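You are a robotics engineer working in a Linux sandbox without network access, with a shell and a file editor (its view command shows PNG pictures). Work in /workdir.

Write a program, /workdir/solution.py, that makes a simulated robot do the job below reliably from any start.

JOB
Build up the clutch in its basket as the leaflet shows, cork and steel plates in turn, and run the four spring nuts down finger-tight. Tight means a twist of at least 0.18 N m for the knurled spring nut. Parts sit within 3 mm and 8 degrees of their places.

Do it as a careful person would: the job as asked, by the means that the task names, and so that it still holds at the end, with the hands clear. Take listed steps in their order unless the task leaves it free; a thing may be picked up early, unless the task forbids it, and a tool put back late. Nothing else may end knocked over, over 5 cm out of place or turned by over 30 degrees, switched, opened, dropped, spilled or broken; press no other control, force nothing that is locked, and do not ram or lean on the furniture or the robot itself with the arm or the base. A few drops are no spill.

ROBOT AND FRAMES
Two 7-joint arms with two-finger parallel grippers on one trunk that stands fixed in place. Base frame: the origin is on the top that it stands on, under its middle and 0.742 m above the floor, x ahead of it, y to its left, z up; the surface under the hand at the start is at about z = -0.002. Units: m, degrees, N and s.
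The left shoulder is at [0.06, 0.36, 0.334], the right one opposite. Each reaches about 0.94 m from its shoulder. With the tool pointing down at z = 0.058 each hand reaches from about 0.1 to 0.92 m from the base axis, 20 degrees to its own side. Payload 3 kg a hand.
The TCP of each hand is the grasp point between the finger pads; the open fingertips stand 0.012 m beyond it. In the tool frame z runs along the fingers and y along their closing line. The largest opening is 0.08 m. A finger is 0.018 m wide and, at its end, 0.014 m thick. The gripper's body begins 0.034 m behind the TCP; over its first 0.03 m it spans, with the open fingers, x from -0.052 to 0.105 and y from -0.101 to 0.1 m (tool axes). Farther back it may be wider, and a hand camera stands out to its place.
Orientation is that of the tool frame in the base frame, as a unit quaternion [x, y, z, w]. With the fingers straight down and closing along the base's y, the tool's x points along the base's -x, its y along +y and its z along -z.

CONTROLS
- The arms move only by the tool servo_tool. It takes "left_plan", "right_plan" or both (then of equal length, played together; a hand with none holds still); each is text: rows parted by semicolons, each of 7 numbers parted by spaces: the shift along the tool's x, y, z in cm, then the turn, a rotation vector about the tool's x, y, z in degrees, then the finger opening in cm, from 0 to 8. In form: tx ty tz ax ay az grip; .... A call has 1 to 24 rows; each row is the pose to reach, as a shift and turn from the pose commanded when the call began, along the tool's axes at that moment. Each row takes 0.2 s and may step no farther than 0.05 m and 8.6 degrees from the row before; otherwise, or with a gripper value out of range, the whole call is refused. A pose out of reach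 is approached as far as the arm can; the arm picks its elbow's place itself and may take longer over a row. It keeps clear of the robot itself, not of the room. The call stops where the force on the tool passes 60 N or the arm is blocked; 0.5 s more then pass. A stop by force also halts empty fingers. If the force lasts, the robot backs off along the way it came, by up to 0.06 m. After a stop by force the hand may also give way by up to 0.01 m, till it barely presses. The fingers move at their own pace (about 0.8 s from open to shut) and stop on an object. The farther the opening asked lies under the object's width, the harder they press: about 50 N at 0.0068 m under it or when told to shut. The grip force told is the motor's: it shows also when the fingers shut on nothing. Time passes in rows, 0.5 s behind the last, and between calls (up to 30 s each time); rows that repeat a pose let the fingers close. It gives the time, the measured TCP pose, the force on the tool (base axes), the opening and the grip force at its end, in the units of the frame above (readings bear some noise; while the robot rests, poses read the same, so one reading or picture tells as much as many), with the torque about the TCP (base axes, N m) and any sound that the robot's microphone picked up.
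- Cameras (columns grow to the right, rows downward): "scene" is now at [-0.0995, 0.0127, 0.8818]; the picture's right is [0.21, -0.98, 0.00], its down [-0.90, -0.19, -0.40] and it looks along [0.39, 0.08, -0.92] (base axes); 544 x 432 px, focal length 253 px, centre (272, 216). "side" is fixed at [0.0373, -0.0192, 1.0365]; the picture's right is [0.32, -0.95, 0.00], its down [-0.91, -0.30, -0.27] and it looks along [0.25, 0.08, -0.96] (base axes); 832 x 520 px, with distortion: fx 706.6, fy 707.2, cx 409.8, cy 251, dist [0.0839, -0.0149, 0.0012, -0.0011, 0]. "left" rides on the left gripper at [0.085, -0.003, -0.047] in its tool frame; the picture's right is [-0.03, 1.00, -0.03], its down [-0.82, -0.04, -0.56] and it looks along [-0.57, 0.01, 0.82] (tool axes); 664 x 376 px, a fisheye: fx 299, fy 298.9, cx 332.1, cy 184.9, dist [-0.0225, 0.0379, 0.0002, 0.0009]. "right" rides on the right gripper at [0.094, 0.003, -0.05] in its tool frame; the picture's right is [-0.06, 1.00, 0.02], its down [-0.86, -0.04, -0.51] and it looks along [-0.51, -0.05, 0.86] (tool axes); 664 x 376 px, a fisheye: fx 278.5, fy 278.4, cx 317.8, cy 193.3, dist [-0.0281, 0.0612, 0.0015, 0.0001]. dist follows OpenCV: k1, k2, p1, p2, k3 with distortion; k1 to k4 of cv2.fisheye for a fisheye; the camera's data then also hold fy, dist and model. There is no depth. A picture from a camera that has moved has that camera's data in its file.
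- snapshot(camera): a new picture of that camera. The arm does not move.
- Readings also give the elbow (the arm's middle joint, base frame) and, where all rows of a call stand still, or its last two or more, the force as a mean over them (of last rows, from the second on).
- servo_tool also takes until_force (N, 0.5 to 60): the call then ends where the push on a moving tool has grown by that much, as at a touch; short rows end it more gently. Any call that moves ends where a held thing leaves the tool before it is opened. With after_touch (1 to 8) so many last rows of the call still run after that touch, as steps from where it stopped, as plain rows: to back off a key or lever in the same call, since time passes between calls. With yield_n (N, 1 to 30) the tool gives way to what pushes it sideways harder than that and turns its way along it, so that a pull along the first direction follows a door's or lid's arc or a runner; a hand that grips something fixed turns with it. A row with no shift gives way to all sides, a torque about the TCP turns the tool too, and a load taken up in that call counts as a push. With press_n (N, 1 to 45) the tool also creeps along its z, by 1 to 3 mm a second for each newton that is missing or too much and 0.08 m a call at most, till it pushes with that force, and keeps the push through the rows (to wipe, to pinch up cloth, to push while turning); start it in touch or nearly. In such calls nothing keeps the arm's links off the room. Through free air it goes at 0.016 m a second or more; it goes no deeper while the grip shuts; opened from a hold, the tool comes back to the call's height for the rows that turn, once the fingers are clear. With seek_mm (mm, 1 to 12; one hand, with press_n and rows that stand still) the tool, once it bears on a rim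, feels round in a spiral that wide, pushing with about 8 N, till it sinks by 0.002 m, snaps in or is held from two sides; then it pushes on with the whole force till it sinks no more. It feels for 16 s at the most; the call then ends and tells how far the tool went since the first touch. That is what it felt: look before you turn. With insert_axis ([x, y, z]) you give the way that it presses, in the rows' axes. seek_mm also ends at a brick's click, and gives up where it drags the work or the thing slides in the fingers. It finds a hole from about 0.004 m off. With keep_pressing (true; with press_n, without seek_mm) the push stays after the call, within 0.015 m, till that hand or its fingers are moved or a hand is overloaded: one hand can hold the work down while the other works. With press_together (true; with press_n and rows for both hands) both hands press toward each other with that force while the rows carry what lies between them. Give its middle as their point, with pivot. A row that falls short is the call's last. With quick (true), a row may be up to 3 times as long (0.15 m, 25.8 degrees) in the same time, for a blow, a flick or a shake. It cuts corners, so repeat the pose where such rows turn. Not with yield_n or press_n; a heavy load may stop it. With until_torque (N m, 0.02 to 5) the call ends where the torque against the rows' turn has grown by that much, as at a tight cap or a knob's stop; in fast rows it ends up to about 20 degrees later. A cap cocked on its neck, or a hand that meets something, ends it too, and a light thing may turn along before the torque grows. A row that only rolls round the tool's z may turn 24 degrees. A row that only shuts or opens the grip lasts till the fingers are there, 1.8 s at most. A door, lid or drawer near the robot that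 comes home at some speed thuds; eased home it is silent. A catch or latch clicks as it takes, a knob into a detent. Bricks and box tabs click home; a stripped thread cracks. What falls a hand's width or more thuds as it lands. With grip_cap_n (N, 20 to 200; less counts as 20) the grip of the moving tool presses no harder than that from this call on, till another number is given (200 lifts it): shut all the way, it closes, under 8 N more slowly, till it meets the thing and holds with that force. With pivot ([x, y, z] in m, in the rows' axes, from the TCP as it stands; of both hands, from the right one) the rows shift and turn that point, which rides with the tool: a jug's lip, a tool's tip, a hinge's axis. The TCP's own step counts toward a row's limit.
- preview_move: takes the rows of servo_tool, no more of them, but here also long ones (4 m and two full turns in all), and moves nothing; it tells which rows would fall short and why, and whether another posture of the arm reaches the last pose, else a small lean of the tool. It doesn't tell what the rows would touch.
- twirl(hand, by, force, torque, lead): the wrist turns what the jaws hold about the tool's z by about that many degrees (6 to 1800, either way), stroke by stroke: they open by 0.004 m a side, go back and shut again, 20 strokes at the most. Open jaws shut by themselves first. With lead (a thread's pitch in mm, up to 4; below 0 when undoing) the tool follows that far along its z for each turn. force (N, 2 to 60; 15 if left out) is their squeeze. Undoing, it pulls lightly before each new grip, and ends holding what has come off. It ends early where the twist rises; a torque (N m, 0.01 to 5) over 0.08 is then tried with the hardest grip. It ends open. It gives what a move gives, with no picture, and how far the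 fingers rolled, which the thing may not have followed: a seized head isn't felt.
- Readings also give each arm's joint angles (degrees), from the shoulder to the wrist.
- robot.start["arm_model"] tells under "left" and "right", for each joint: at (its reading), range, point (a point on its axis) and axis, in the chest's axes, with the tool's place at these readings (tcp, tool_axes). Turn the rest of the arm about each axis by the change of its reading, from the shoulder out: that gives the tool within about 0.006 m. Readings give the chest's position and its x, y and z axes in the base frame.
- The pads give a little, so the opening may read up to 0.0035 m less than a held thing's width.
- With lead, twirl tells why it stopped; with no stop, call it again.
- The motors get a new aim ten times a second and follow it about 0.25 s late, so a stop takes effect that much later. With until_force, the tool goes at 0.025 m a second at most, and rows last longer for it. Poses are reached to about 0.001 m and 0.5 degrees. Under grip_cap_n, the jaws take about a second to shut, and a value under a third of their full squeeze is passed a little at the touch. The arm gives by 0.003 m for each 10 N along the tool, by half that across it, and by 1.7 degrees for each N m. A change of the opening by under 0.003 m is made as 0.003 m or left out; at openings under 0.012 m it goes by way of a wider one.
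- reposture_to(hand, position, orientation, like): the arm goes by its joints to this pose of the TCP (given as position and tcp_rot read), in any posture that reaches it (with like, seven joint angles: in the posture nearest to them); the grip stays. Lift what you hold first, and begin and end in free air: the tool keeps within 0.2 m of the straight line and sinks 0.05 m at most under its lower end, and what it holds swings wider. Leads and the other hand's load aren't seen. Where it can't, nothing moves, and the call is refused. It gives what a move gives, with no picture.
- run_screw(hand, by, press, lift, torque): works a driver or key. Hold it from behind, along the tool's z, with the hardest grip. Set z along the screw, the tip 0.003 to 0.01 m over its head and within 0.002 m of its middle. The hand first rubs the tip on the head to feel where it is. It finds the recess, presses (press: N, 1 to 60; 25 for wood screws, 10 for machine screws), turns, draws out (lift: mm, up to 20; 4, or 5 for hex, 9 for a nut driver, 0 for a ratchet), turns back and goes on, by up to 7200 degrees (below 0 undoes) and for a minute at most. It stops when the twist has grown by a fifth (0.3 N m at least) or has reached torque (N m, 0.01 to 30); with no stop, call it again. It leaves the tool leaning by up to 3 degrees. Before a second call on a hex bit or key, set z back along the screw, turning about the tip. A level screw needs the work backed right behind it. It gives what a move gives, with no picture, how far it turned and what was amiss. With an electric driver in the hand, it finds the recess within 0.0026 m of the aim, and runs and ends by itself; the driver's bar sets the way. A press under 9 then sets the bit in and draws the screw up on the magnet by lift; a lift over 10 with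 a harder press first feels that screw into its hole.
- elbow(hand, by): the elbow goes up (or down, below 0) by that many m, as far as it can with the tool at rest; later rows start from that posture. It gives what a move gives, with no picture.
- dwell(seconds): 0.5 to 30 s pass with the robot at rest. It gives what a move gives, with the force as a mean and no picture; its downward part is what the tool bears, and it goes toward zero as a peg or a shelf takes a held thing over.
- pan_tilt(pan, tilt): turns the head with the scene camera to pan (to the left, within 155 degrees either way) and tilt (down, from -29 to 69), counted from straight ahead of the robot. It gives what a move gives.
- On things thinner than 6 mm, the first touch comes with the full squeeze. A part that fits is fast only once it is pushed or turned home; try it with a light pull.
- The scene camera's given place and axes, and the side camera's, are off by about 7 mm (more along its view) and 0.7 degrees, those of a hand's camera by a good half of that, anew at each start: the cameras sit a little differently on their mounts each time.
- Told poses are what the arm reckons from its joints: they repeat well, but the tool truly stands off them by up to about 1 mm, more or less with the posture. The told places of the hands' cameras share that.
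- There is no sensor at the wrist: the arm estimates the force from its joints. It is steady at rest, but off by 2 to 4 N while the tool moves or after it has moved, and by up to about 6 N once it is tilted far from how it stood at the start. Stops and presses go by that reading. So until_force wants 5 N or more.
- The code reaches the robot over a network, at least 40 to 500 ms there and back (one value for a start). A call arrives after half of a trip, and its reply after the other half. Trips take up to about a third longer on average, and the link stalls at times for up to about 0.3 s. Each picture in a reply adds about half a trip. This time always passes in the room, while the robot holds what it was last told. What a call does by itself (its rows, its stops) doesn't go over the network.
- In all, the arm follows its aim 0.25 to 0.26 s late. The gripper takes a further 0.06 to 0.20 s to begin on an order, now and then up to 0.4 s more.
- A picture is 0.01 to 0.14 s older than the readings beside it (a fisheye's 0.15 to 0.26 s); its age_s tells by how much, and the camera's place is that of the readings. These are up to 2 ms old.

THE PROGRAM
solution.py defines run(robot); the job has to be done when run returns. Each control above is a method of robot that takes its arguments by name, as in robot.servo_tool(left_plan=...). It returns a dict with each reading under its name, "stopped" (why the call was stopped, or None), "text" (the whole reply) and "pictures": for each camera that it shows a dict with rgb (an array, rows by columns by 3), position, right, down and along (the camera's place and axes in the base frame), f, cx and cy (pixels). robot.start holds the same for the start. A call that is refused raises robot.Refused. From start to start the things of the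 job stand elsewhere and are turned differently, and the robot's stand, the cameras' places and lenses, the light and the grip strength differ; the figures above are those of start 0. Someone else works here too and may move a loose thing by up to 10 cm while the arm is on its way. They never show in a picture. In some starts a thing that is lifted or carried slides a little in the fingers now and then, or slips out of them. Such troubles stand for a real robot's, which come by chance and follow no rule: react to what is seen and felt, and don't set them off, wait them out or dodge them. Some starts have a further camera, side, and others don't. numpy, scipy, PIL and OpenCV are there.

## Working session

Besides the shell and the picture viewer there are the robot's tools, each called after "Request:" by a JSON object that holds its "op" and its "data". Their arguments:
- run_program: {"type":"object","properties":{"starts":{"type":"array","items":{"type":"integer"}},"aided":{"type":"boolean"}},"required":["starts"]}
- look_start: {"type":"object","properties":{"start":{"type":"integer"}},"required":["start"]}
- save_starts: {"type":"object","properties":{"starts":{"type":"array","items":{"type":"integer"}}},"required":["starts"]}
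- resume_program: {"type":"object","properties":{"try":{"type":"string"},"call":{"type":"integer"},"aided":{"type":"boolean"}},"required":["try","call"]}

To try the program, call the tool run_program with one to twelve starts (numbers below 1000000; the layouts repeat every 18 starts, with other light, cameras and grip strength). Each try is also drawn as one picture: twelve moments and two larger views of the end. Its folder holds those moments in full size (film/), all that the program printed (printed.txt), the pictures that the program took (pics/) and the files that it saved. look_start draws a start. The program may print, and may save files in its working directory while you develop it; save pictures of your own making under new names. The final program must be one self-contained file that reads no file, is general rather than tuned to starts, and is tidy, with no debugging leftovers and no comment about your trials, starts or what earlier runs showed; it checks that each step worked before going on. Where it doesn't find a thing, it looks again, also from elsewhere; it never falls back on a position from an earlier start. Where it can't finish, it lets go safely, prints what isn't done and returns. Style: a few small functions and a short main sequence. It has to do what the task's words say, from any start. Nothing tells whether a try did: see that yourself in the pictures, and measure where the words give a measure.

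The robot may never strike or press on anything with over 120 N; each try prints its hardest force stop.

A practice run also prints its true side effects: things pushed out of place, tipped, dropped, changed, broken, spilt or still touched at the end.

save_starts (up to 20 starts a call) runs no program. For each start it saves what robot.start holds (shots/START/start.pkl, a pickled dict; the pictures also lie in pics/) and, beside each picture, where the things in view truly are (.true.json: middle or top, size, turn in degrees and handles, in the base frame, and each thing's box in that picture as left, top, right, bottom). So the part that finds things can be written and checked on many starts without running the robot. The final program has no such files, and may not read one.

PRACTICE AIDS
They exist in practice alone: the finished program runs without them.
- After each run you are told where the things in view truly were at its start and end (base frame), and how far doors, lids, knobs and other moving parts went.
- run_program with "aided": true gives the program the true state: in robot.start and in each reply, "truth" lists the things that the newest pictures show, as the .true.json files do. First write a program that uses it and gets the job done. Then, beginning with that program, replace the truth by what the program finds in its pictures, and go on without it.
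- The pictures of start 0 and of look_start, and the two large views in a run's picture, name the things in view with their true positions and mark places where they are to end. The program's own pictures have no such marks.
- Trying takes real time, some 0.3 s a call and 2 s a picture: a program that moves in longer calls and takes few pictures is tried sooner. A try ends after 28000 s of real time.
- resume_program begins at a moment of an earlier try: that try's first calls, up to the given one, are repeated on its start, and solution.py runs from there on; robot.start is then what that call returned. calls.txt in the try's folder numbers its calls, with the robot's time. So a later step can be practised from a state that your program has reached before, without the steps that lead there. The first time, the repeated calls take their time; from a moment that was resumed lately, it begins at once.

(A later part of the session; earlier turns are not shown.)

```bash
cd /workdir && ls src dev && wc -l src/*.py && cat dev/build.sh
```

```text
dev:
V0.pkl
base0.py
build.sh
cache
cal.pkl
cam0.py
collect.py
data.py
ed.py
kit.pkl
lg.sh
mont.py
res.sh
rounds.pkl
sm.sh
sol.py
spy.py
src_036
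src_039
t1.py
t10.py
t11.py
t12.py
t13.py
t14.py
t15.py
t16.py
t17.py
t18.py
t19.py
t2.py
t20.py
t21.py
t22.py
t23.py
t24.py
t25.py
t26.py
t27.py
t28.py
t29.pkl
t29.py
t3.py
t30.py
t31.py
t32.py
t33.py
t4.py
t5.py
t6.py
t7.py
t8.py
t9.py
t_cal.py
t_cal2.py
t_cal3.py
t_cal4.py
test1.py
test10.py
test11.py
test12.py
test1b.py
test2.py
test3.py
test4.py
test5.py
test6.py
test7.py
test8.py
test9.py
tr.sh
tw.py

src:
10_head.py
20_camera.py
30_models.py
40_fit.py
45_find.py
50_arm.py
60_bench.py
70_handle.py
80_build.py
  110 src/10_head.py
  153 src/20_camera.py
  173 src/30_models.py
  128 src/40_fit.py
  159 src/45_find.py
  199 src/50_arm.py
  193 src/60_bench.py
  208 src/70_handle.py
  138 src/80_build.py
 1461 total
#!/bin/sh
cd /workdir; cat src/*.py > dev/sol.py; cat dev/sol.py $@ > solution.py
```

```bash
cd /workdir && cat src/10_head.py src/2*.py
```

```text
"""Builds up a multi-plate clutch in its basket and runs its spring nuts down.

Lengths are millimetres and angles are degrees; only the robot's interface uses metres.
"""
import copy
import itertools
from collections import Counter
from contextlib import suppress
from dataclasses import dataclass, field, replace

import cv2
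import numpy as np
from numpy.lib.stride_tricks import sliding_window_view
from scipy import ndimage
from scipy.optimize import least_squares
from scipy.spatial.transform import Rotation

cv2.setNumThreads(1)

UP = np.array([0.0, 0.0, 1.0])


class Trouble(Exception):
    """A step did not work."""


# ---------------------------------------------------------------- geometry

def unit(v):
    return v / (np.linalg.norm(v, axis=-1, keepdims=True) + 1e-12)


def toward(angle):
    """Level unit vector(s) at that azimuth."""
    a = np.radians(angle)
    return np.stack([np.cos(a), np.sin(a), np.zeros_like(a)], -1)


def azimuth(v):
    return np.degrees(np.arctan2(v[1], v[0]))


def wrap(angle, period=360):
    return (angle + period / 2) % period - period / 2


def apart(a, b):
    """Level distance."""
    return np.linalg.norm(np.asarray(a)[..., :2] - np.asarray(b)[..., :2], axis=-1)


def at_height(p, z):
    return np.array([p[0], p[1], z], float)


def grid(*axes):
    return np.stack(np.meshgrid(*axes, indexing="ij"), -1).reshape(-1, len(axes)).astype(float)


def turn(x=0.0, y=0.0, z=0.0):
    return Rotation.from_rotvec([x, y, z], degrees=True).as_matrix()


def turn_of(matrix):
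    return Rotation.from_matrix(matrix).as_rotvec(degrees=True)


def downward(heading, pitch=0.0):
    """Tool axes with the fingers down and the camera facing heading; pitch raises the camera."""
    return turn(z=heading) @ turn(y=180 + pitch)


@dataclass(frozen=True)
class Pose:
    p: np.ndarray
    R: np.ndarray = field(default_factory=lambda: np.eye(3))
    scale: float = 1.0

    def __call__(self, points):
        return self.p + self.scale * np.asarray(points, float) @ self.R.T

    def __matmul__(self, other):
        return Pose(self(other.p), self.R @ other.R, self.scale * other.scale)

    def inverse(self):
        return Pose(-self.p @ self.R / self.scale, self.R.T, 1 / self.scale)

    def shifted(self, by):
        return replace(self, p=self.p + by)

    def spun(self, angle):
        return replace(self, R=self.R @ turn(z=angle))

    @property
    def heading(self):
        return azimuth(self.R[:, 1]) - 90

    @property
    def tilt(self):
        return np.degrees(np.arccos(np.clip(self.R[2, 2], -1, 1)))


def angle_between(a, b):
    return np.linalg.norm(turn_of(a.R.T @ b.R))


def by_score(result):
    return result[-1]


# ---------------------------------------------------------------- hand cameras

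LUMA_CHROMA = np.array([[0.33, 0.34, 0.33], [0.8, -0.8, 0.0], [0.4, 0.4, -0.8]], np.float32)
FINGER_PIECES = [[(0, 10), (15, 10), (15, -6), (0, -14)],
                 [(15, -6), (7, -6), (16, -24), (28, -22)],
                 [(28, -22), (12, -22), (0, -45), (28, -45)]]


def grain_of(colours):
    """Edge directions as doubled angles, each of a length that tends to 1 for a clear edge."""
    tones = cv2.GaussianBlur(colours @ LUMA_CHROMA.T, (0, 0), 0.7)
    slope = ((np.gradient(tones, axis=0) + 1j * np.gradient(tones, axis=1)) ** 2).sum(-1)
    return slope / (abs(slope) + 60)


class View:
    """A picture of a hand's fisheye camera and the pose it was taken from."""

    def __init__(self, picture, tool, opening):
        self.rgb, self.tool, self.opening = picture["rgb"], tool, opening
        axes = np.array([picture["right"], picture["down"], picture["along"]]).T
        self.told = Pose(np.array(picture["position"]) * 1000, turn(*turn_of(axes)))
        self.eye = self.told
        self.focal = np.array([picture["f"], picture.get("fy", picture["f"])])
        self.centre = np.array([picture["cx"], picture["cy"]])
        self.lens = [*picture["dist"][::-1], 1.0]
        self.free = np.ones(self.rgb.shape[:2], np.uint8)

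    def correct(self, mount, gains):
        """Applies the camera's true mount and white balance, and masks the fingers."""
        self.eye = self.told @ mount
        self.rgb = np.clip(self.rgb * gains + 0.5, 0, 255 * gains.min()).astype(np.uint8)
        rows, columns = np.indices(self.free.shape)
        self.free[np.hypot(columns - self.centre[0], rows - self.centre[1]) > 305] = 0
        for side, piece in itertools.product((-1, 1), FINGER_PIECES):
            self.hide(self.tool([(x, side * (self.opening / 2 + y), z) for y, z in piece for x in (-10, 10)]))
        return self

    def hide(self, points):
        cv2.fillConvexPoly(self.free, cv2.convexHull(self.project(points).round().astype(np.int32)), 0)

    def project(self, points):
        q = (points - self.eye.p) @ self.eye.R
        across = np.hypot(q[..., 0], q[..., 1]) + 1e-9
        angle = np.arctan2(across, q[..., 2])
        return q[..., :2] * (angle * np.polyval(self.lens, angle ** 2) / across)[..., None] * self.focal + self.centre

    def rays(self, pixels):
        """Directions in the camera's own axes."""
        m = (pixels - self.centre) / self.focal
        table = np.linspace(0, 1.6, 800)
        angle = np.interp(np.linalg.norm(m, axis=-1), table * np.polyval(self.lens, table ** 2), table)[..., None]
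        return np.concatenate([unit(m) * np.sin(angle), np.cos(angle)], -1)

    def colours(self, pixels):
        return cv2.remap(self.rgb, pixels.astype(np.float32), None, cv2.INTER_CUBIC,
                         borderMode=cv2.BORDER_REPLICATE).astype(np.float32)

    def sees(self, pixels):
        flat = pixels.astype(np.float32).reshape(-1, pixels.shape[-2], 2)
        return cv2.remap(self.free, flat, None, cv2.INTER_NEAREST).reshape(pixels.shape[:-1]) > 0

    def edges(self, points, tangents, reach):
        """For each model point the best edge across it: its pixel, normal and a weight from 0 to 1."""
        pixels = self.project(points)
        along = unit(self.project(points + 0.1 * tangents) - pixels)
        normal = along[:, ::-1] * [1, -1]
        steps = np.arange(-reach - 1, reach + 1.1, 0.5)
        line = pixels[:, None] + steps[:, None] * normal[:, None]
        profile = np.mean([self.colours(line + k * along[:, None]) for k in (-1, 0, 1)], 0) @ LUMA_CHROMA.T
        brightness = np.clip(profile[..., 0].mean() / 80, 0.5, 1)
        slope = np.linalg.norm(profile[:, 2:] - profile[:, :-2], axis=-1) / brightness
        slope = ndimage.gaussian_filter1d(slope, 0.6, axis=1)
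        before, middle, after = slope[:, :-2], slope[:, 1:-1], slope[:, 2:]
        peaks = middle * (middle >= before) * (middle > after)
        best = np.arange(len(points)), np.argmax(np.sqrt(peaks) * np.exp(-(steps[2:-2] / reach) ** 2), 1)
        bend = np.minimum(before[best] + after[best] - 2 * middle[best], -1e-3)
        offset = steps[2:-2][best[1]] + np.clip(0.25 * (before[best] - after[best]) / bend, -0.5, 0.5)
        found = pixels + offset[:, None] * normal
        weight = np.clip((peaks[best] - 3) / 9, 0, 1) * self.sees(pixels) * self.sees(found)
        return found, normal, weight


def matched_rays(views):
    """Rays to the same feature in two views, as arrays: first view, its ray, second view, its ray."""
    sift = cv2.SIFT_create(1200, contrastThreshold=0.02, enable_precise_upscale=True)
    features = []
    for view in views:
        keys, codes = sift.detectAndCompute(cv2.cvtColor(view.rgb, cv2.COLOR_RGB2GRAY), None)
        features.append((np.array([k.pt for k in keys]), np.sqrt(codes / codes.sum(1, keepdims=True))))
    rows = []
    for (i, (pa, ca)), (j, (pb, cb)) in itertools.combinations(enumerate(features), 2):
        rows += [(i, *pa[m.queryIdx], j, *pb[m.trainIdx])
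                 for m, second in cv2.BFMatcher().knnMatch(ca, cb, k=2) if m.distance < 0.8 * second.distance]
    rows = np.array(rows)
    rows = rows[apart(rows[:, 1:3], rows[:, 4:]) > 3]
    return rows[:, 0].astype(int), views[0].rays(rows[:, 1:3]), rows[:, 3].astype(int), views[0].rays(rows[:, 4:])


def cross_rays(eyes, matches):
    """How many pixels each pair of rays misses by, where they meet, and the sine of their angle."""
    places, axes = np.array([e.p for e in eyes]), np.array([e.R for e in eyes])
    i, a, j, b = matches
    a, b, base = np.einsum("nij,nj->ni", axes[i], a), np.einsum("nij,nj->ni", axes[j], b), places[j] - places[i]
    na, nb, both = np.cross(base, a), np.cross(base, b), np.cross(a, b)
    miss = 290 * (na * b).sum(1) / np.sqrt((na ** 2 + nb ** 2).sum(1) + 1e-9)
    sine = np.linalg.norm(both, axis=1) + 1e-9
    return miss, places[i] + a * ((nb * both).sum(1) / sine ** 2)[:, None], sine


def pad_edges():
    """Edges of the fully opened finger pads, in the tool's axes."""
    return join(*[line for s in (-1, 1) for line in (segment((9, 49.2 * s, -3), (9, 49.2 * s, 7), 6),
                                                      segment((9, 42 * s, 9.3), (9, 47 * s, 9.3), 6))])


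def calibrate(views):
    """The camera's true mount and white balance from overlapping views, and a point cloud of the bench."""
    def mount(x):
        return Pose(x[:3], turn(*x[3:]))

    def ray_misses(x):
        return cross_rays([v.told @ mount(x) for v in views], matches)[0]

    def on_tool(x):
        riding.eye = seat @ mount(x)
        return riding

    matches, x = matched_rays(views), np.zeros(6)
    for tolerance in (3, 1, 0.4):
        x = least_squares(ray_misses, x, loss="cauchy", f_scale=tolerance).x

    seats = [v.tool.inverse() @ v.told for v in views]
    seat = Pose(np.mean([s.p for s in seats], 0), Rotation.from_matrix([s.R for s in seats]).mean().as_matrix())
    riding = copy.copy(views[0])
    riding.rgb = (sum(v.rgb.astype(np.uint16) for v in views) // len(views)).astype(np.uint8)
    points, tangents = pad_edges()

    def all_misses(x):
        rays = ray_misses(x) / 0.4
        pads = weight * ((on_tool(x).project(points) - found) * normal).sum(1)
        return np.r_[np.sign(rays) * np.sqrt(np.log1p(rays ** 2) * 60 / len(rays)), 3 * pads]

    for reach in (14, 5, 3):
        found, normal, weight = on_tool(x).edges(points, tangents, reach)
        x = least_squares(all_misses, x).x
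    miss, cloud, sine = cross_rays([v.told @ mount(x) for v in views], matches)
    pixels = np.concatenate([v.rgb[::8, 60:-60:8].reshape(-1, 3) for v in views]).astype(float)
    pixels = pixels[(pixels.min(1) > 60) & (pixels.max(1) < 240) & (pixels.max(1) < 1.6 * pixels.min(1))]
    grey = np.median(pixels / pixels.mean(1, keepdims=True), 0)
    return mount(x), grey.min() / grey, cloud[(abs(miss) < 0.7) & (sine > 0.25)]
```

```bash
cd /workdir && cat src/30_models.py src/40_fit.py src/45_find.py
```

```text
# ---------------------------------------------------------------- shapes of the parts
# An outline gives points on a part's visible edges and their tangents, for an eye in the part's
# own frame: z along its axis, zero at its underside. All of it grows with the kit's scale.

TRAY_TOP, RAIL_TOP, PEG_TOP = 15.0, 19.0, 22.0
RING_OUT, RING_IN = 49.7, 38.0
TAB_OUT, TOOTH_IN = 55.5, 34.7
CORK_TOP, STEEL_TOP = 3.0, 2.0
PLATE_FACE, PLATE_RIM, BOSS_TOP, BOSS_RADIUS = 4.8, 5.5, 16.6, 13.2
FOOT_HALF, FOOT_TOP, GEAR_RADIUS, GEAR_TOP = 50.0, 6.5, 61.5, 19.0
WALL_IN, WALL_OUT, WALL_TOP = 51.8, 55.5, 44.0
HUB_FLOOR, HUB_TOP = 27.0, 40.0
POST_CIRCLE, POST_TOP, STUD_TOP = 27.7, 63.0, 76.0
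SPRING_RADIUS, SPRING_TOP = 7.75, 20.0
NUT_RADIUS, NUT_TOP = 8.4, 11.0
HEAD_RADIUS, STEM_RADIUS, STEM_TOP, BUTTON_TOP = 9.3, 3.85, 10.5, 20.0


def join(*outlines):
    return tuple(np.concatenate(column) for column in zip(*outlines))


def segment(a, b, count):
    return np.linspace(a, b, count), np.tile(unit(np.subtract(b, a)), (count, 1))


def arc(radius, z, angles, centre=(0, 0, 0)):
    angles = np.ravel(angles).astype(float)
    return radius * toward(angles) + z * UP + centre, toward(angles + 90)


def circle(radius, z, count, centre=(0, 0, 0)):
    return arc(radius, z, (np.arange(count) + 0.5) * 360 / count, centre)


def repeated(count, *outlines):
    points, tangents = join(*outlines)
    return join(*[(points @ R.T, tangents @ R.T) for R in (turn(z=k * 360 / count) for k in range(count))])


def rim(radius, low, high, angles, eye, inner=False):
    """Where a round wall meets what lies behind it: its foot where the wall shows, else its top."""
    points, tangents = arc(radius, high, angles)
    points[(toward(np.ravel(angles)) @ eye > radius) != inner, 2] = low
    return points, tangents


def flanks(radius, low, high, count, eye, centre=(0, 0, 0)):
    sight = eye - centre
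    half = np.degrees(np.arccos(min(radius / np.hypot(*sight[:2]), 1)))
    feet = radius * toward(azimuth(sight) + np.array([-half, half])) + centre
    return join(*[segment(foot + low * UP, foot + high * UP, count) for foot in feet])


def spokes(period, offsets):
    return np.add.outer(np.arange(0, 360, period), offsets)


CORK_MARKS = repeated(8, segment((TAB_OUT, -3.5, 2.3), (TAB_OUT, 3.5, 2.3), 3),
                      *[segment((51.7, y, 2.3), (53.8, y, 2.3), 2) for y in (-5.6, 5.6)])
STEEL_MARKS = repeated(12, segment((TOOTH_IN, -1.6, STEEL_TOP), (TOOTH_IN, 1.6, STEEL_TOP), 2),
                       arc(RING_IN, STEEL_TOP, [12, 18]),
                       *[segment((36.3, y, 1.5), (37, y, 1.5), 1) for y in (-3.6, 3.6)])
PLATE_MARKS = repeated(4, circle(5.15, PLATE_FACE, 12, (POST_CIRCLE, 0, 0)))
BASKET_MARKS = repeated(8, arc(WALL_IN, WALL_TOP, np.arange(12.5, 35, 5)), arc(WALL_OUT, WALL_TOP, np.arange(12.5, 35, 5)),
                        *[segment((52.3, y, WALL_TOP), (53.7, y, WALL_TOP), 2) for y in (-8.2, 8.2)])


def cork_outline(eye):
    return join(CORK_MARKS, arc(RING_OUT, CORK_TOP, spokes(45, [10, 19, 26, 35])),
                rim(RING_IN, 0.7, 2.3, spokes(15, [7.5]), eye, inner=True))


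def steel_outline(eye):
    return join(STEEL_MARKS, circle(RING_OUT, STEEL_TOP, 48))


def plate_outline(eye):
    return join(PLATE_MARKS, rim(RING_OUT, 0.5, PLATE_RIM - 0.5, spokes(10, [5]), eye), circle(4.5, BOSS_TOP, 12))


def basket_outline(eye):
    posts = [flanks(4.5, HUB_TOP + 3, POST_TOP - 3, 5, eye, POST_CIRCLE * toward(a)) for a in range(0, 360, 90)]
    return join(BASKET_MARKS, repeated(6, segment((-3, 9.3, HUB_TOP), (3, 9.3, HUB_TOP), 3)), *posts)


def turned_outline(eye, drums, bore=None):
    """The visible edges of stacked drums, each given as radius, foot and top."""
    pieces = [circle(bore, z, 16) for z, shows in ((0, eye[2] < 0), (drums[-1][2], eye[2] > drums[-1][2])) if bore and shows]
    for radius, low, high in drums:
        pieces.append(flanks(radius, low + 1.5, high - 1.5, int((high - low) / 2.5), eye))
        for z, shows in ((low, eye[2] < low), (high, eye[2] > high)):
            near_side = azimuth(eye) + np.linspace(-72, 72, round(1.1 * radius))
            pieces.append(circle(radius, z, round(2.4 * radius)) if shows else arc(radius, z, near_side))
    points, tangents = join(*pieces)
    sight = points[:, None] + unit(eye - points)[:, None] * np.arange(1, 25)[:, None]
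    hidden = np.any([(apart(sight, (0, 0)) < radius - 0.3) & (sight[..., 2] > low) & (sight[..., 2] < high)
                     for radius, low, high in drums], (0, 2))
    return points[~hidden], tangents[~hidden]


def spring_outline(eye):
    return turned_outline(eye, [(7.4, 1.1, 19.1)], 5.4)


def nut_outline(eye):
    return turned_outline(eye, [(8.1, -0.5, NUT_TOP)], 2.8)


def button_outline(eye):
    return turned_outline(eye, [(3.7, 0.4, 11.0), (9.0, 11.0, 19.3)])


@dataclass(frozen=True, eq=False)
class Kind:
    """A sort of part. The jaws close across span (from its axis), with their tips at level.

    Over the basket it may be let go once its underside is lower than caught.
    """
    name: str
    outline: object
    radius: float
    height: float
    span: tuple
    level: float
    caught: float
    period: float = 15
    marks: tuple = None


CORK = Kind("cork plate", cork_outline, TAB_OUT, CORK_TOP, (37.0, TAB_OUT), -4.0, 50, 45, CORK_MARKS)
STEEL = Kind("steel plate", steel_outline, RING_OUT, STEEL_TOP, (TOOTH_IN, RING_OUT), -4.0, 50, 30, STEEL_MARKS)
PLATE = Kind("pressure plate", plate_outline, RING_OUT, PLATE_RIM, (-BOSS_RADIUS, BOSS_RADIUS), 7.5, 42, 90, PLATE_MARKS)
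BUTTON = Kind("thrust button", button_outline, HEAD_RADIUS, BUTTON_TOP, (-HEAD_RADIUS, HEAD_RADIUS), 12.5, 50)
SPRING = Kind("spring", spring_outline, SPRING_RADIUS, SPRING_TOP, (-SPRING_RADIUS, SPRING_RADIUS), 10.0, 58)
NUT = Kind("spring nut", nut_outline, NUT_RADIUS, NUT_TOP, (-NUT_RADIUS, NUT_RADIUS), 4.5, 72.5)
STACK = CORK, STEEL, CORK, STEEL, CORK, PLATE


@dataclass(eq=False)
class Part:
    kind: Kind
    pose: Pose
    score: float = 20.0

    @property
    def middle(self):
        return self.pose([0, 0, self.kind.height / 2])

    @property
    def top(self):
        return self.hull()[:, 2].max()

    @property
    def bottom(self):
        return self.hull()[:, 2].min()

    def upended(self):
        return replace(self, pose=self.pose @ Pose(self.kind.height * UP, turn(x=180)))

    def hull(self):
        return self.pose(np.concatenate([circle(self.kind.radius, z, 24)[0] for z in (0, self.kind.height)]))

    def covers(self, points, margin):
        """Which points lie under or over it."""
        distance = apart(points, self.middle)
        return (distance > self.kind.span[0] * self.pose.scale - margin) & (distance < apart(self.hull(), self.middle).max() + margin)


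def best_first(parts):
    return sorted(parts, key=lambda part: -part.score)


# ---------------------------------------------------------------- measuring

def nudged(pose, step):
    return Pose(pose.p + step[:3], turn(*step[3:6]) @ pose.R, pose.scale * (1 + step[6]))


def fit(views, outline, pose, shift=(5, 5, 5), lean=0.0, spin=10.0, grow=0.0, reaches=(5, 3, 2, 2)):
    """Moves a pose until the outline lies on the views' edges, about as far as the bounds allow.

    Gives the pose and the share of the outline that was found.
    """
    bounds = np.array([*shift, lean, lean, spin, grow]) + 1e-6
    probes = np.diag([0.1] * 6 + [0.001])
    moved, support = np.zeros(7), 0.0
    for reach in reaches:
        rows, seen = [], 0
        for view in views:
            points, tangents = outline(pose.inverse()(view.eye.p))
            pixels = view.project(pose(points))
            found, normal, weight = view.edges(pose(points), tangents @ pose.R.T, reach)
            slopes = [((view.project(nudged(pose, d)(points)) - pixels) * normal).sum(1) / d.sum() for d in probes]
            rows.append(np.column_stack([*slopes, ((found - pixels) * normal).sum(1), weight]))
            seen += max(view.sees(pixels).sum(), 0.3 * len(points))
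        rows = np.concatenate(rows)
        slopes, miss, weight = rows[:, :7], rows[:, 7], rows[:, 8]
        step = np.zeros(7)
        for tolerance in np.geomspace(reach, 0.5, 6):
            trust = weight / (1 + ((miss - slopes @ step) / tolerance) ** 2)
            step = np.linalg.solve(slopes.T * trust @ slopes + np.diag(bounds ** -2),
                                   slopes.T @ (trust * miss) - moved / bounds ** 2)
        pose, moved = nudged(pose, step), moved + step
        support = (weight * np.exp(-(miss - slopes @ step) ** 2)).sum() / seen
    return pose, support


def search(views, guesses, reach):
    """The guess of a small part whose outline follows the views' edges best, shifted by up to reach."""
    shifts = grid(*[np.arange(-r, r + 0.1, 0.8) for r in reach])
    middle, scores = guesses[0].middle, np.zeros((len(guesses), len(shifts)), np.float32)
    for view in views:
        moves = (view.project(middle + shifts) - view.project(middle)).round().astype(int)
        far = abs(moves).max()
        corner = view.project(middle).round() - far - 60
        patch = corner + np.dstack(np.indices((2 * far + 121,) * 2))
        grain = ndimage.gaussian_filter(grain_of(110 * np.log(view.colours(patch) + 25)), 0.6)
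        windows = sliding_window_view(grain * view.sees(patch), (2 * far + 1,) * 2)
        for score, guess in zip(scores, guesses):
            points, tangents = guess.kind.outline(guess.pose.inverse()(view.eye.p))
            pixels = view.project(guess.pose(points))
            along = unit(view.project(guess.pose(points + 0.1 * tangents)) - pixels) @ [1, 1j]
            cells = np.clip(pixels - corner - far + 0.5, 0, 120).astype(int)
            match = -np.tensordot(along ** -2, windows[*cells.T], 1).real - 0.2 * view.sees(pixels).sum()
            score += match[*(moves + far).T] / len(views)
    best, shift = np.unravel_index(np.argmax(scores), scores.shape)
    return Part(guesses[best].kind, guesses[best].pose.shifted(shifts[shift]), scores.max())


def tints(colours):
    """How warm, how red and how blue each colour is, from 0 to 1."""
    red, green, blue = np.moveaxis(colours, -1, 0)
    warmth, redness = (red - blue) / (red + blue + 20), (red - green) / (red + green + 20)
    return np.clip([(warmth - 0.05) / 0.08, (redness - 0.15) / 0.1, (-warmth - 0.12) / 0.1], 0, 1)


class Chart:
    """A grid on which views are laid out as seen from above, in the base frame or a given one."""

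    def __init__(self, low, high, pitch, frame=Pose(np.zeros(3))):
        self.low, self.pitch, self.frame = np.array(low[:2], float), pitch, frame
        self.xy = np.stack(np.meshgrid(*[np.arange(a, b, pitch, dtype=float) for a, b in zip(low[:2], high[:2])],
                                       indexing="ij"), -1)

    def picture(self, view, z):
        """The view's colours on the grid at that height, and where they are of use."""
        pixels = view.project(self.frame(np.dstack([self.xy, np.full(self.xy.shape[:2], z)])))
        eye = self.frame.inverse()(view.eye.p)
        return view.colours(pixels), view.sees(pixels) & (apart(self.xy, eye) < 1.7 * (eye[2] - z))

    def cells(self, points):
        index = np.round((np.asarray(points)[..., :2] - self.low) / self.pitch).astype(int)
        return tuple(np.moveaxis(np.clip(index, 0, np.array(self.xy.shape[:2]) - 1), -1, 0))

    def grain(self, views, z):
        """Edge directions that the views agree on at that height, as doubled angles."""
        total, count = 0, 0.5
        for view in views:
            colours, good = self.picture(view, z)
            total, count = total + good * grain_of(colours), count + good
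        return total / count

    def vote(self, views, z):
        """The tints at that height, averaged over the views."""
        total, count = 0, 0
        for view in views:
            colours, good = self.picture(view, z)
            total, count = total + good * tints(colours), count + good
        return total / np.maximum(count, 2.5)

    def peaks(self, score, spacing, least):
        tops = (score == ndimage.maximum_filter(score, int(2 * spacing / self.pitch))) & (score > least)
        return sorted(zip(score[tops], self.xy[tops]), key=lambda top: -top[0])

    def circles(self, grain, radii):
        """How well circles of these radii about each cell follow the grain."""
        span = np.arange(-int(64 / self.pitch), int(64 / self.pitch) + 1) * self.pitch
        around = np.add.outer(span, 1j * span)
        band = sum(np.exp(-((abs(around) - r) / self.pitch) ** 2) for r in radii)
        kernel = band * np.exp(2j * np.angle(around)) / band.sum()
        return sum(cv2.filter2D(part(grain).astype(np.float32), -1, part(kernel)) for part in (np.real, np.imag))

    def best_turn(self, grain, marks, centre, period, scales):
        """The pose about centre at which the marks follow the grain best, and how well."""
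        points, tangents = (v[:, 0] + 1j * v[:, 1] for v in marks)
        shifts = np.add.outer([-1, 0, 1], [-1j, 0, 1j]).ravel() * self.pitch
        angle, scale, shift = (a.reshape(-1, 1) for a in np.meshgrid(np.arange(0, period, 1.5), scales, shifts))
        spin = np.exp(1j * np.radians(angle))
        placed = complex(*centre[:2]) + shift + scale * spin * points
        score = -(grain[self.cells(np.dstack([placed.real, placed.imag]))] / (spin * tangents) ** 2).real.mean(1)
        k = np.argmax(score)
        return self.frame @ Pose(centre + [shift[k, 0].real, shift[k, 0].imag, 0], turn(z=angle[k, 0]), scale[k, 0]), score[k]


def facing(views, point, most=5):
    """The nearest views that show the point."""
    showing = [v for v in views if v.sees(v.project(point[None]))[0]]
    return sorted(showing or views, key=lambda v: np.linalg.norm(v.eye.p - point))[:most]


# ---------------------------------------------------------------- finding things

BENCH_AREA = (20, -500), (620, 520)
LANE = 220.0
FAINT, SURE = 6.0, 10.0


def find_basket(views, cloud):
    """The basket's pose: on the table top, with a post on its x axis, at the kit's scale."""
    chart = Chart(*BENCH_AREA, 1.5)
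    racked = np.median(cloud[abs(cloud[:, 2] - 15) < 35, 2])
    grain = chart.grain(views, racked)
    scale = max(np.arange(0.92, 1.15, 0.02), key=lambda k: sum(
        score for score, _ in chart.peaks(chart.circles(grain, [RING_IN * k, RING_OUT * k]), 60, 0)[:5]))
    table = racked - RAIL_TOP - CORK_TOP
    grain = chart.grain(views, table + WALL_TOP * scale)
    rounds = chart.peaks(chart.circles(grain, [WALL_IN * scale, WALL_OUT * scale]), 60, 0)[:4]
    pose, score = max((chart.best_turn(grain, BASKET_MARKS, at_height(xy, table), 45, [scale]) for _, xy in rounds), key=by_score)
    if score < 0.25:
        raise Trouble("the basket is not in sight")
    return max((fit(facing(views, pose.p, 10), basket_outline, pose.spun(a), grow=0.03) for a in (0, 45, 90, 135)), key=by_score)[0]


class Leaflet:
    """The slanted sheet behind the work. Beyond a lane at either end, other sheets may stand in line with it."""

    def __init__(self, cloud, basket):
        x, y, z = (cloud - basket.p).T
        points = cloud[(x > 120) & (x < 550) & (abs(y) < 300) & (z > 35)]
        slant = np.array([np.median(points[:, 0] - 0.6 * points[:, 2]), 0, 0.6])
        self.slant = least_squares(lambda slant: self.before(points, slant), slant, loss="cauchy", f_scale=3).x
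        self.ends = np.percentile(self.along(points[abs(self.before(points, self.slant)) < 6]), [1, 99]) + [-30, 30]

    @staticmethod
    def before(points, slant):
        return slant[0] + points[..., 1:] @ slant[1:] - points[..., 0]

    def along(self, points):
        return points[..., 1] + self.slant[1] * points[..., 0]

    def gap(self, points):
        """How far the points keep off it."""
        beside = abs(self.along(points) - self.ends.mean()) - np.ptp(self.ends) / 2
        return np.maximum(self.before(points, self.slant), np.minimum(beside, LANE - beside))


def not_edge_on(views, plate):
    return [view for view in views if unit(view.eye.p - plate.middle) @ plate.pose.R[:, 2] > 0.35] or views


def warmth(views, ring):
    """The share of a ring's face that has the colour of cork."""
    face = ring.pose(circle((RING_IN + RING_OUT) / 2, ring.kind.height, 48)[0])[None]
    samples = [tints(view.colours(view.project(face)))[0][view.sees(view.project(face))] for view in not_edge_on(views, ring)]
    return np.concatenate([[0.5], *samples]).mean()


def measure_plate(views, plate, lean):
    pose, support = fit(not_edge_on(views, plate), plate.kind.outline, plate.pose, lean=lean)
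    return Part(plate.kind, pose, np.interp(support, (0, 0.46, 0.6, 1), (0, FAINT, SURE, 2 * SURE)))


def find_plates(views, basket):
    """Round things that may be loose cork, steel and pressure plates lying about level."""
    chart, found = Chart(*BENCH_AREA, 1.5), []
    for z in basket.p[2] + np.array([RAIL_TOP, TRAY_TOP, TRAY_TOP / 2, 0]) + 2.5:
        grain = chart.grain(views, z)
        for _, xy in chart.peaks(chart.circles(grain, basket.scale * np.array([RING_IN, RING_OUT])), 30, 0.25):
            if apart(xy, basket.p) > 60 and all(apart(xy, plate.middle) > 30 for plate in found if plate.score > SURE):
                turns = {kind: chart.best_turn(grain, kind.marks, at_height(xy, z - 2.5), kind.period, [basket.scale])
                         for kind in (CORK, STEEL, PLATE)}
                kind = max(turns, key=lambda kind: turns[kind][1])
                found.append(measure_plate(facing(views, at_height(xy, z), 8), Part(kind, turns[kind][0]), lean=0))
    return [plate for plate in found if all(plate.score >= other.score for other in found if apart(plate.middle, other.middle) < 30)]


def find_stray(views, kind, place, reach, basket, known=()):
    """The best match for a loose plate that lies within reach of a place, at any slant."""
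    def fits_the_bill(plate):
        brink = basket((WALL_TOP - 2 if kind is CORK else HUB_TOP - 1) * UP)
        sunk = apart(plate.middle, brink) < 25 and plate.pose.p[2] < brink[2] and plate.pose.tilt < 3
        listed = any(np.linalg.norm(plate.middle - other.middle) < 8 for other in known)
        return not sunk and not listed and (warmth(views, plate) > 0.35) == (kind is CORK)

    rounds, found = [], []
    for slant in grid(*[range(-45, 46, 9)] * 2):
        chart = Chart([-reach - 45] * 2, [reach + 45] * 2, 2.5, Pose(at_height(place, basket.p[2] + 36), turn(*slant)))
        for z in range(-35, 36, 5) if np.hypot(*slant) < 47 else ():
            scores = chart.circles(chart.grain(views, z), basket.scale * np.array([RING_IN, RING_OUT]))
            peaks = chart.peaks(scores * (apart(chart.xy, (0, 0)) < reach), 10, 0)
            rounds += [(np.r_[chart.frame(at_height(xy, z)), slant / 2], chart, at_height(xy, z), score) for score, xy in peaks[:3]]
    while rounds and len(found) < 30:
        key, chart, centre, _ = max(rounds, key=by_score)
        rounds = [other for other in rounds if np.linalg.norm(other[0] - key) > 8]
        pose, _ = chart.best_turn(chart.grain(views, centre[2]), kind.marks, centre - kind.height * UP, kind.period, [basket.scale])
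        found.append(measure_plate(views, Part(kind, pose), lean=6))
    for plate in best_first(filter(fits_the_bill, found))[:4]:
        found += [measure_plate(views, Part(kind, plate.pose.spun(kind.period * k / 6)), lean=6) for k in range(6)]
    return next(filter(fits_the_bill, best_first(found)), Part(kind, Pose(place), 0))


def find_spots(views, chart, levels, scale, plates=()):
    """Small red or golden things, as rough guesses of springs and nuts."""
    scores, reds = [], []
    distance = np.hypot(*np.mgrid[-10:11, -10:11]) * chart.pitch
    covered = np.any([apart(chart.xy, plate.middle) < plate.kind.radius * scale + 4 for plate in plates], 0)
    for z in levels:
        warm, red, _ = chart.vote(views, z)
        warm = ndimage.white_tophat(np.maximum(warm, covered), size=(19, 1))
        warm = ndimage.convolve(warm, (distance < 7) / (distance < 7).sum())
        scores.append(warm - 0.5 * ndimage.maximum_filter(warm, footprint=abs(distance - 18.5) < 1.5))
        reds.append(ndimage.uniform_filter(red, 5))
    spots = []
    for _, xy in chart.peaks(np.max(scores, 0), 12, 0.35):
        layer = np.argmax([score[chart.cells(xy)] for score in scores])
        kind = SPRING if reds[layer][chart.cells(xy)] > 0.4 else NUT
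        spots.append(Part(kind, Pose(at_height(xy, levels[layer] - kind.height / 2), scale=scale)))
    return spots


def way_up(views, part):
    """A standing button the way up that its stem shows; a stem on top is the harder one to see."""
    if part.kind is not BUTTON or abs(part.pose.tilt - 90) < 70:
        return part
    twin = replace(part, pose=part.pose @ Pose((STEM_TOP + BUTTON_TOP) * UP, turn(x=180)))
    return max(part, twin, key=lambda button: search(views, [button], (1.6, 1.6, 1.6)).score + button.pose.tilt / 60)


def identify(views, spot):
    """What small part is at a spot and how it lies."""
    lying, propped = ([turn(z=angle) @ turn(y=tilt) for angle in range(0, 360, 12)] for tilt in (90, 63))
    guesses = [Part(kind, Pose(spot.middle - axes[:, 2] * spot.pose.scale * kind.height / 2, axes, spot.pose.scale))
               for kind in ([SPRING] if spot.kind is SPRING else [NUT, BUTTON])
               for axes in [np.eye(3), *lying] + [turn(x=180), *propped] * (kind is BUTTON)]
    part = way_up(views, search(views, guesses, (10, 10, 10)))
    return replace(part, pose=fit(views, part.kind.outline, part.pose, (2, 2, 2), reaches=(3, 2, 2))[0])


def fixture_heights(chart, views, basket, parts):
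    """A height map of the blue racks and tray with their rails and pegs, and of the basket."""
    covered = np.any([part.covers(chart.xy, 3) for part in parts], 0)
    smeared = np.any([part.covers(chart.xy, 20) for part in parts if not part.kind.marks], 0)
    warm, _, blue = chart.vote(views, basket.p[2] + RAIL_TOP)
    pegs = ndimage.binary_closing(blue > 0.6, iterations=3) & (warm + blue < 0.3) & ~covered
    rails = (warm > 0.3) & (blue < 0.15) & ~covered & ~smeared
    lengthwise = np.zeros((49, 49), bool)
    lengthwise[*np.round(24 + np.outer(toward(wrap(basket.heading, 90))[:2], range(-24, 25))).astype(int)] = True
    rails |= covered & ndimage.binary_closing(rails, lengthwise)
    slabs = ndimage.binary_closing(chart.vote(views, basket.p[2] + 12)[2] > 0.5, iterations=2)
    heights = np.select([pegs, rails, slabs], [PEG_TOP, RAIL_TOP, TRAY_TOP], 0.0)
    local = basket.inverse()(np.dstack([chart.xy, heights]))[..., :2]
    for half, top in (FOOT_HALF + 6, 0), (FOOT_HALF, FOOT_TOP):
        heights[abs(local).max(-1) < half] = top * basket.scale
    towers = [((0, 0), GEAR_RADIUS, GEAR_TOP), ((0, 0), WALL_OUT, WALL_TOP + 2), ((0, 0), BOSS_RADIUS, 57)]
    for centre, radius, top in towers + [(POST_CIRCLE * toward(a), 6, STUD_TOP) for a in range(0, 360, 90)]:
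        heights[apart(local, centre) < radius] = top * basket.scale
    return basket.p[2] + heights
```

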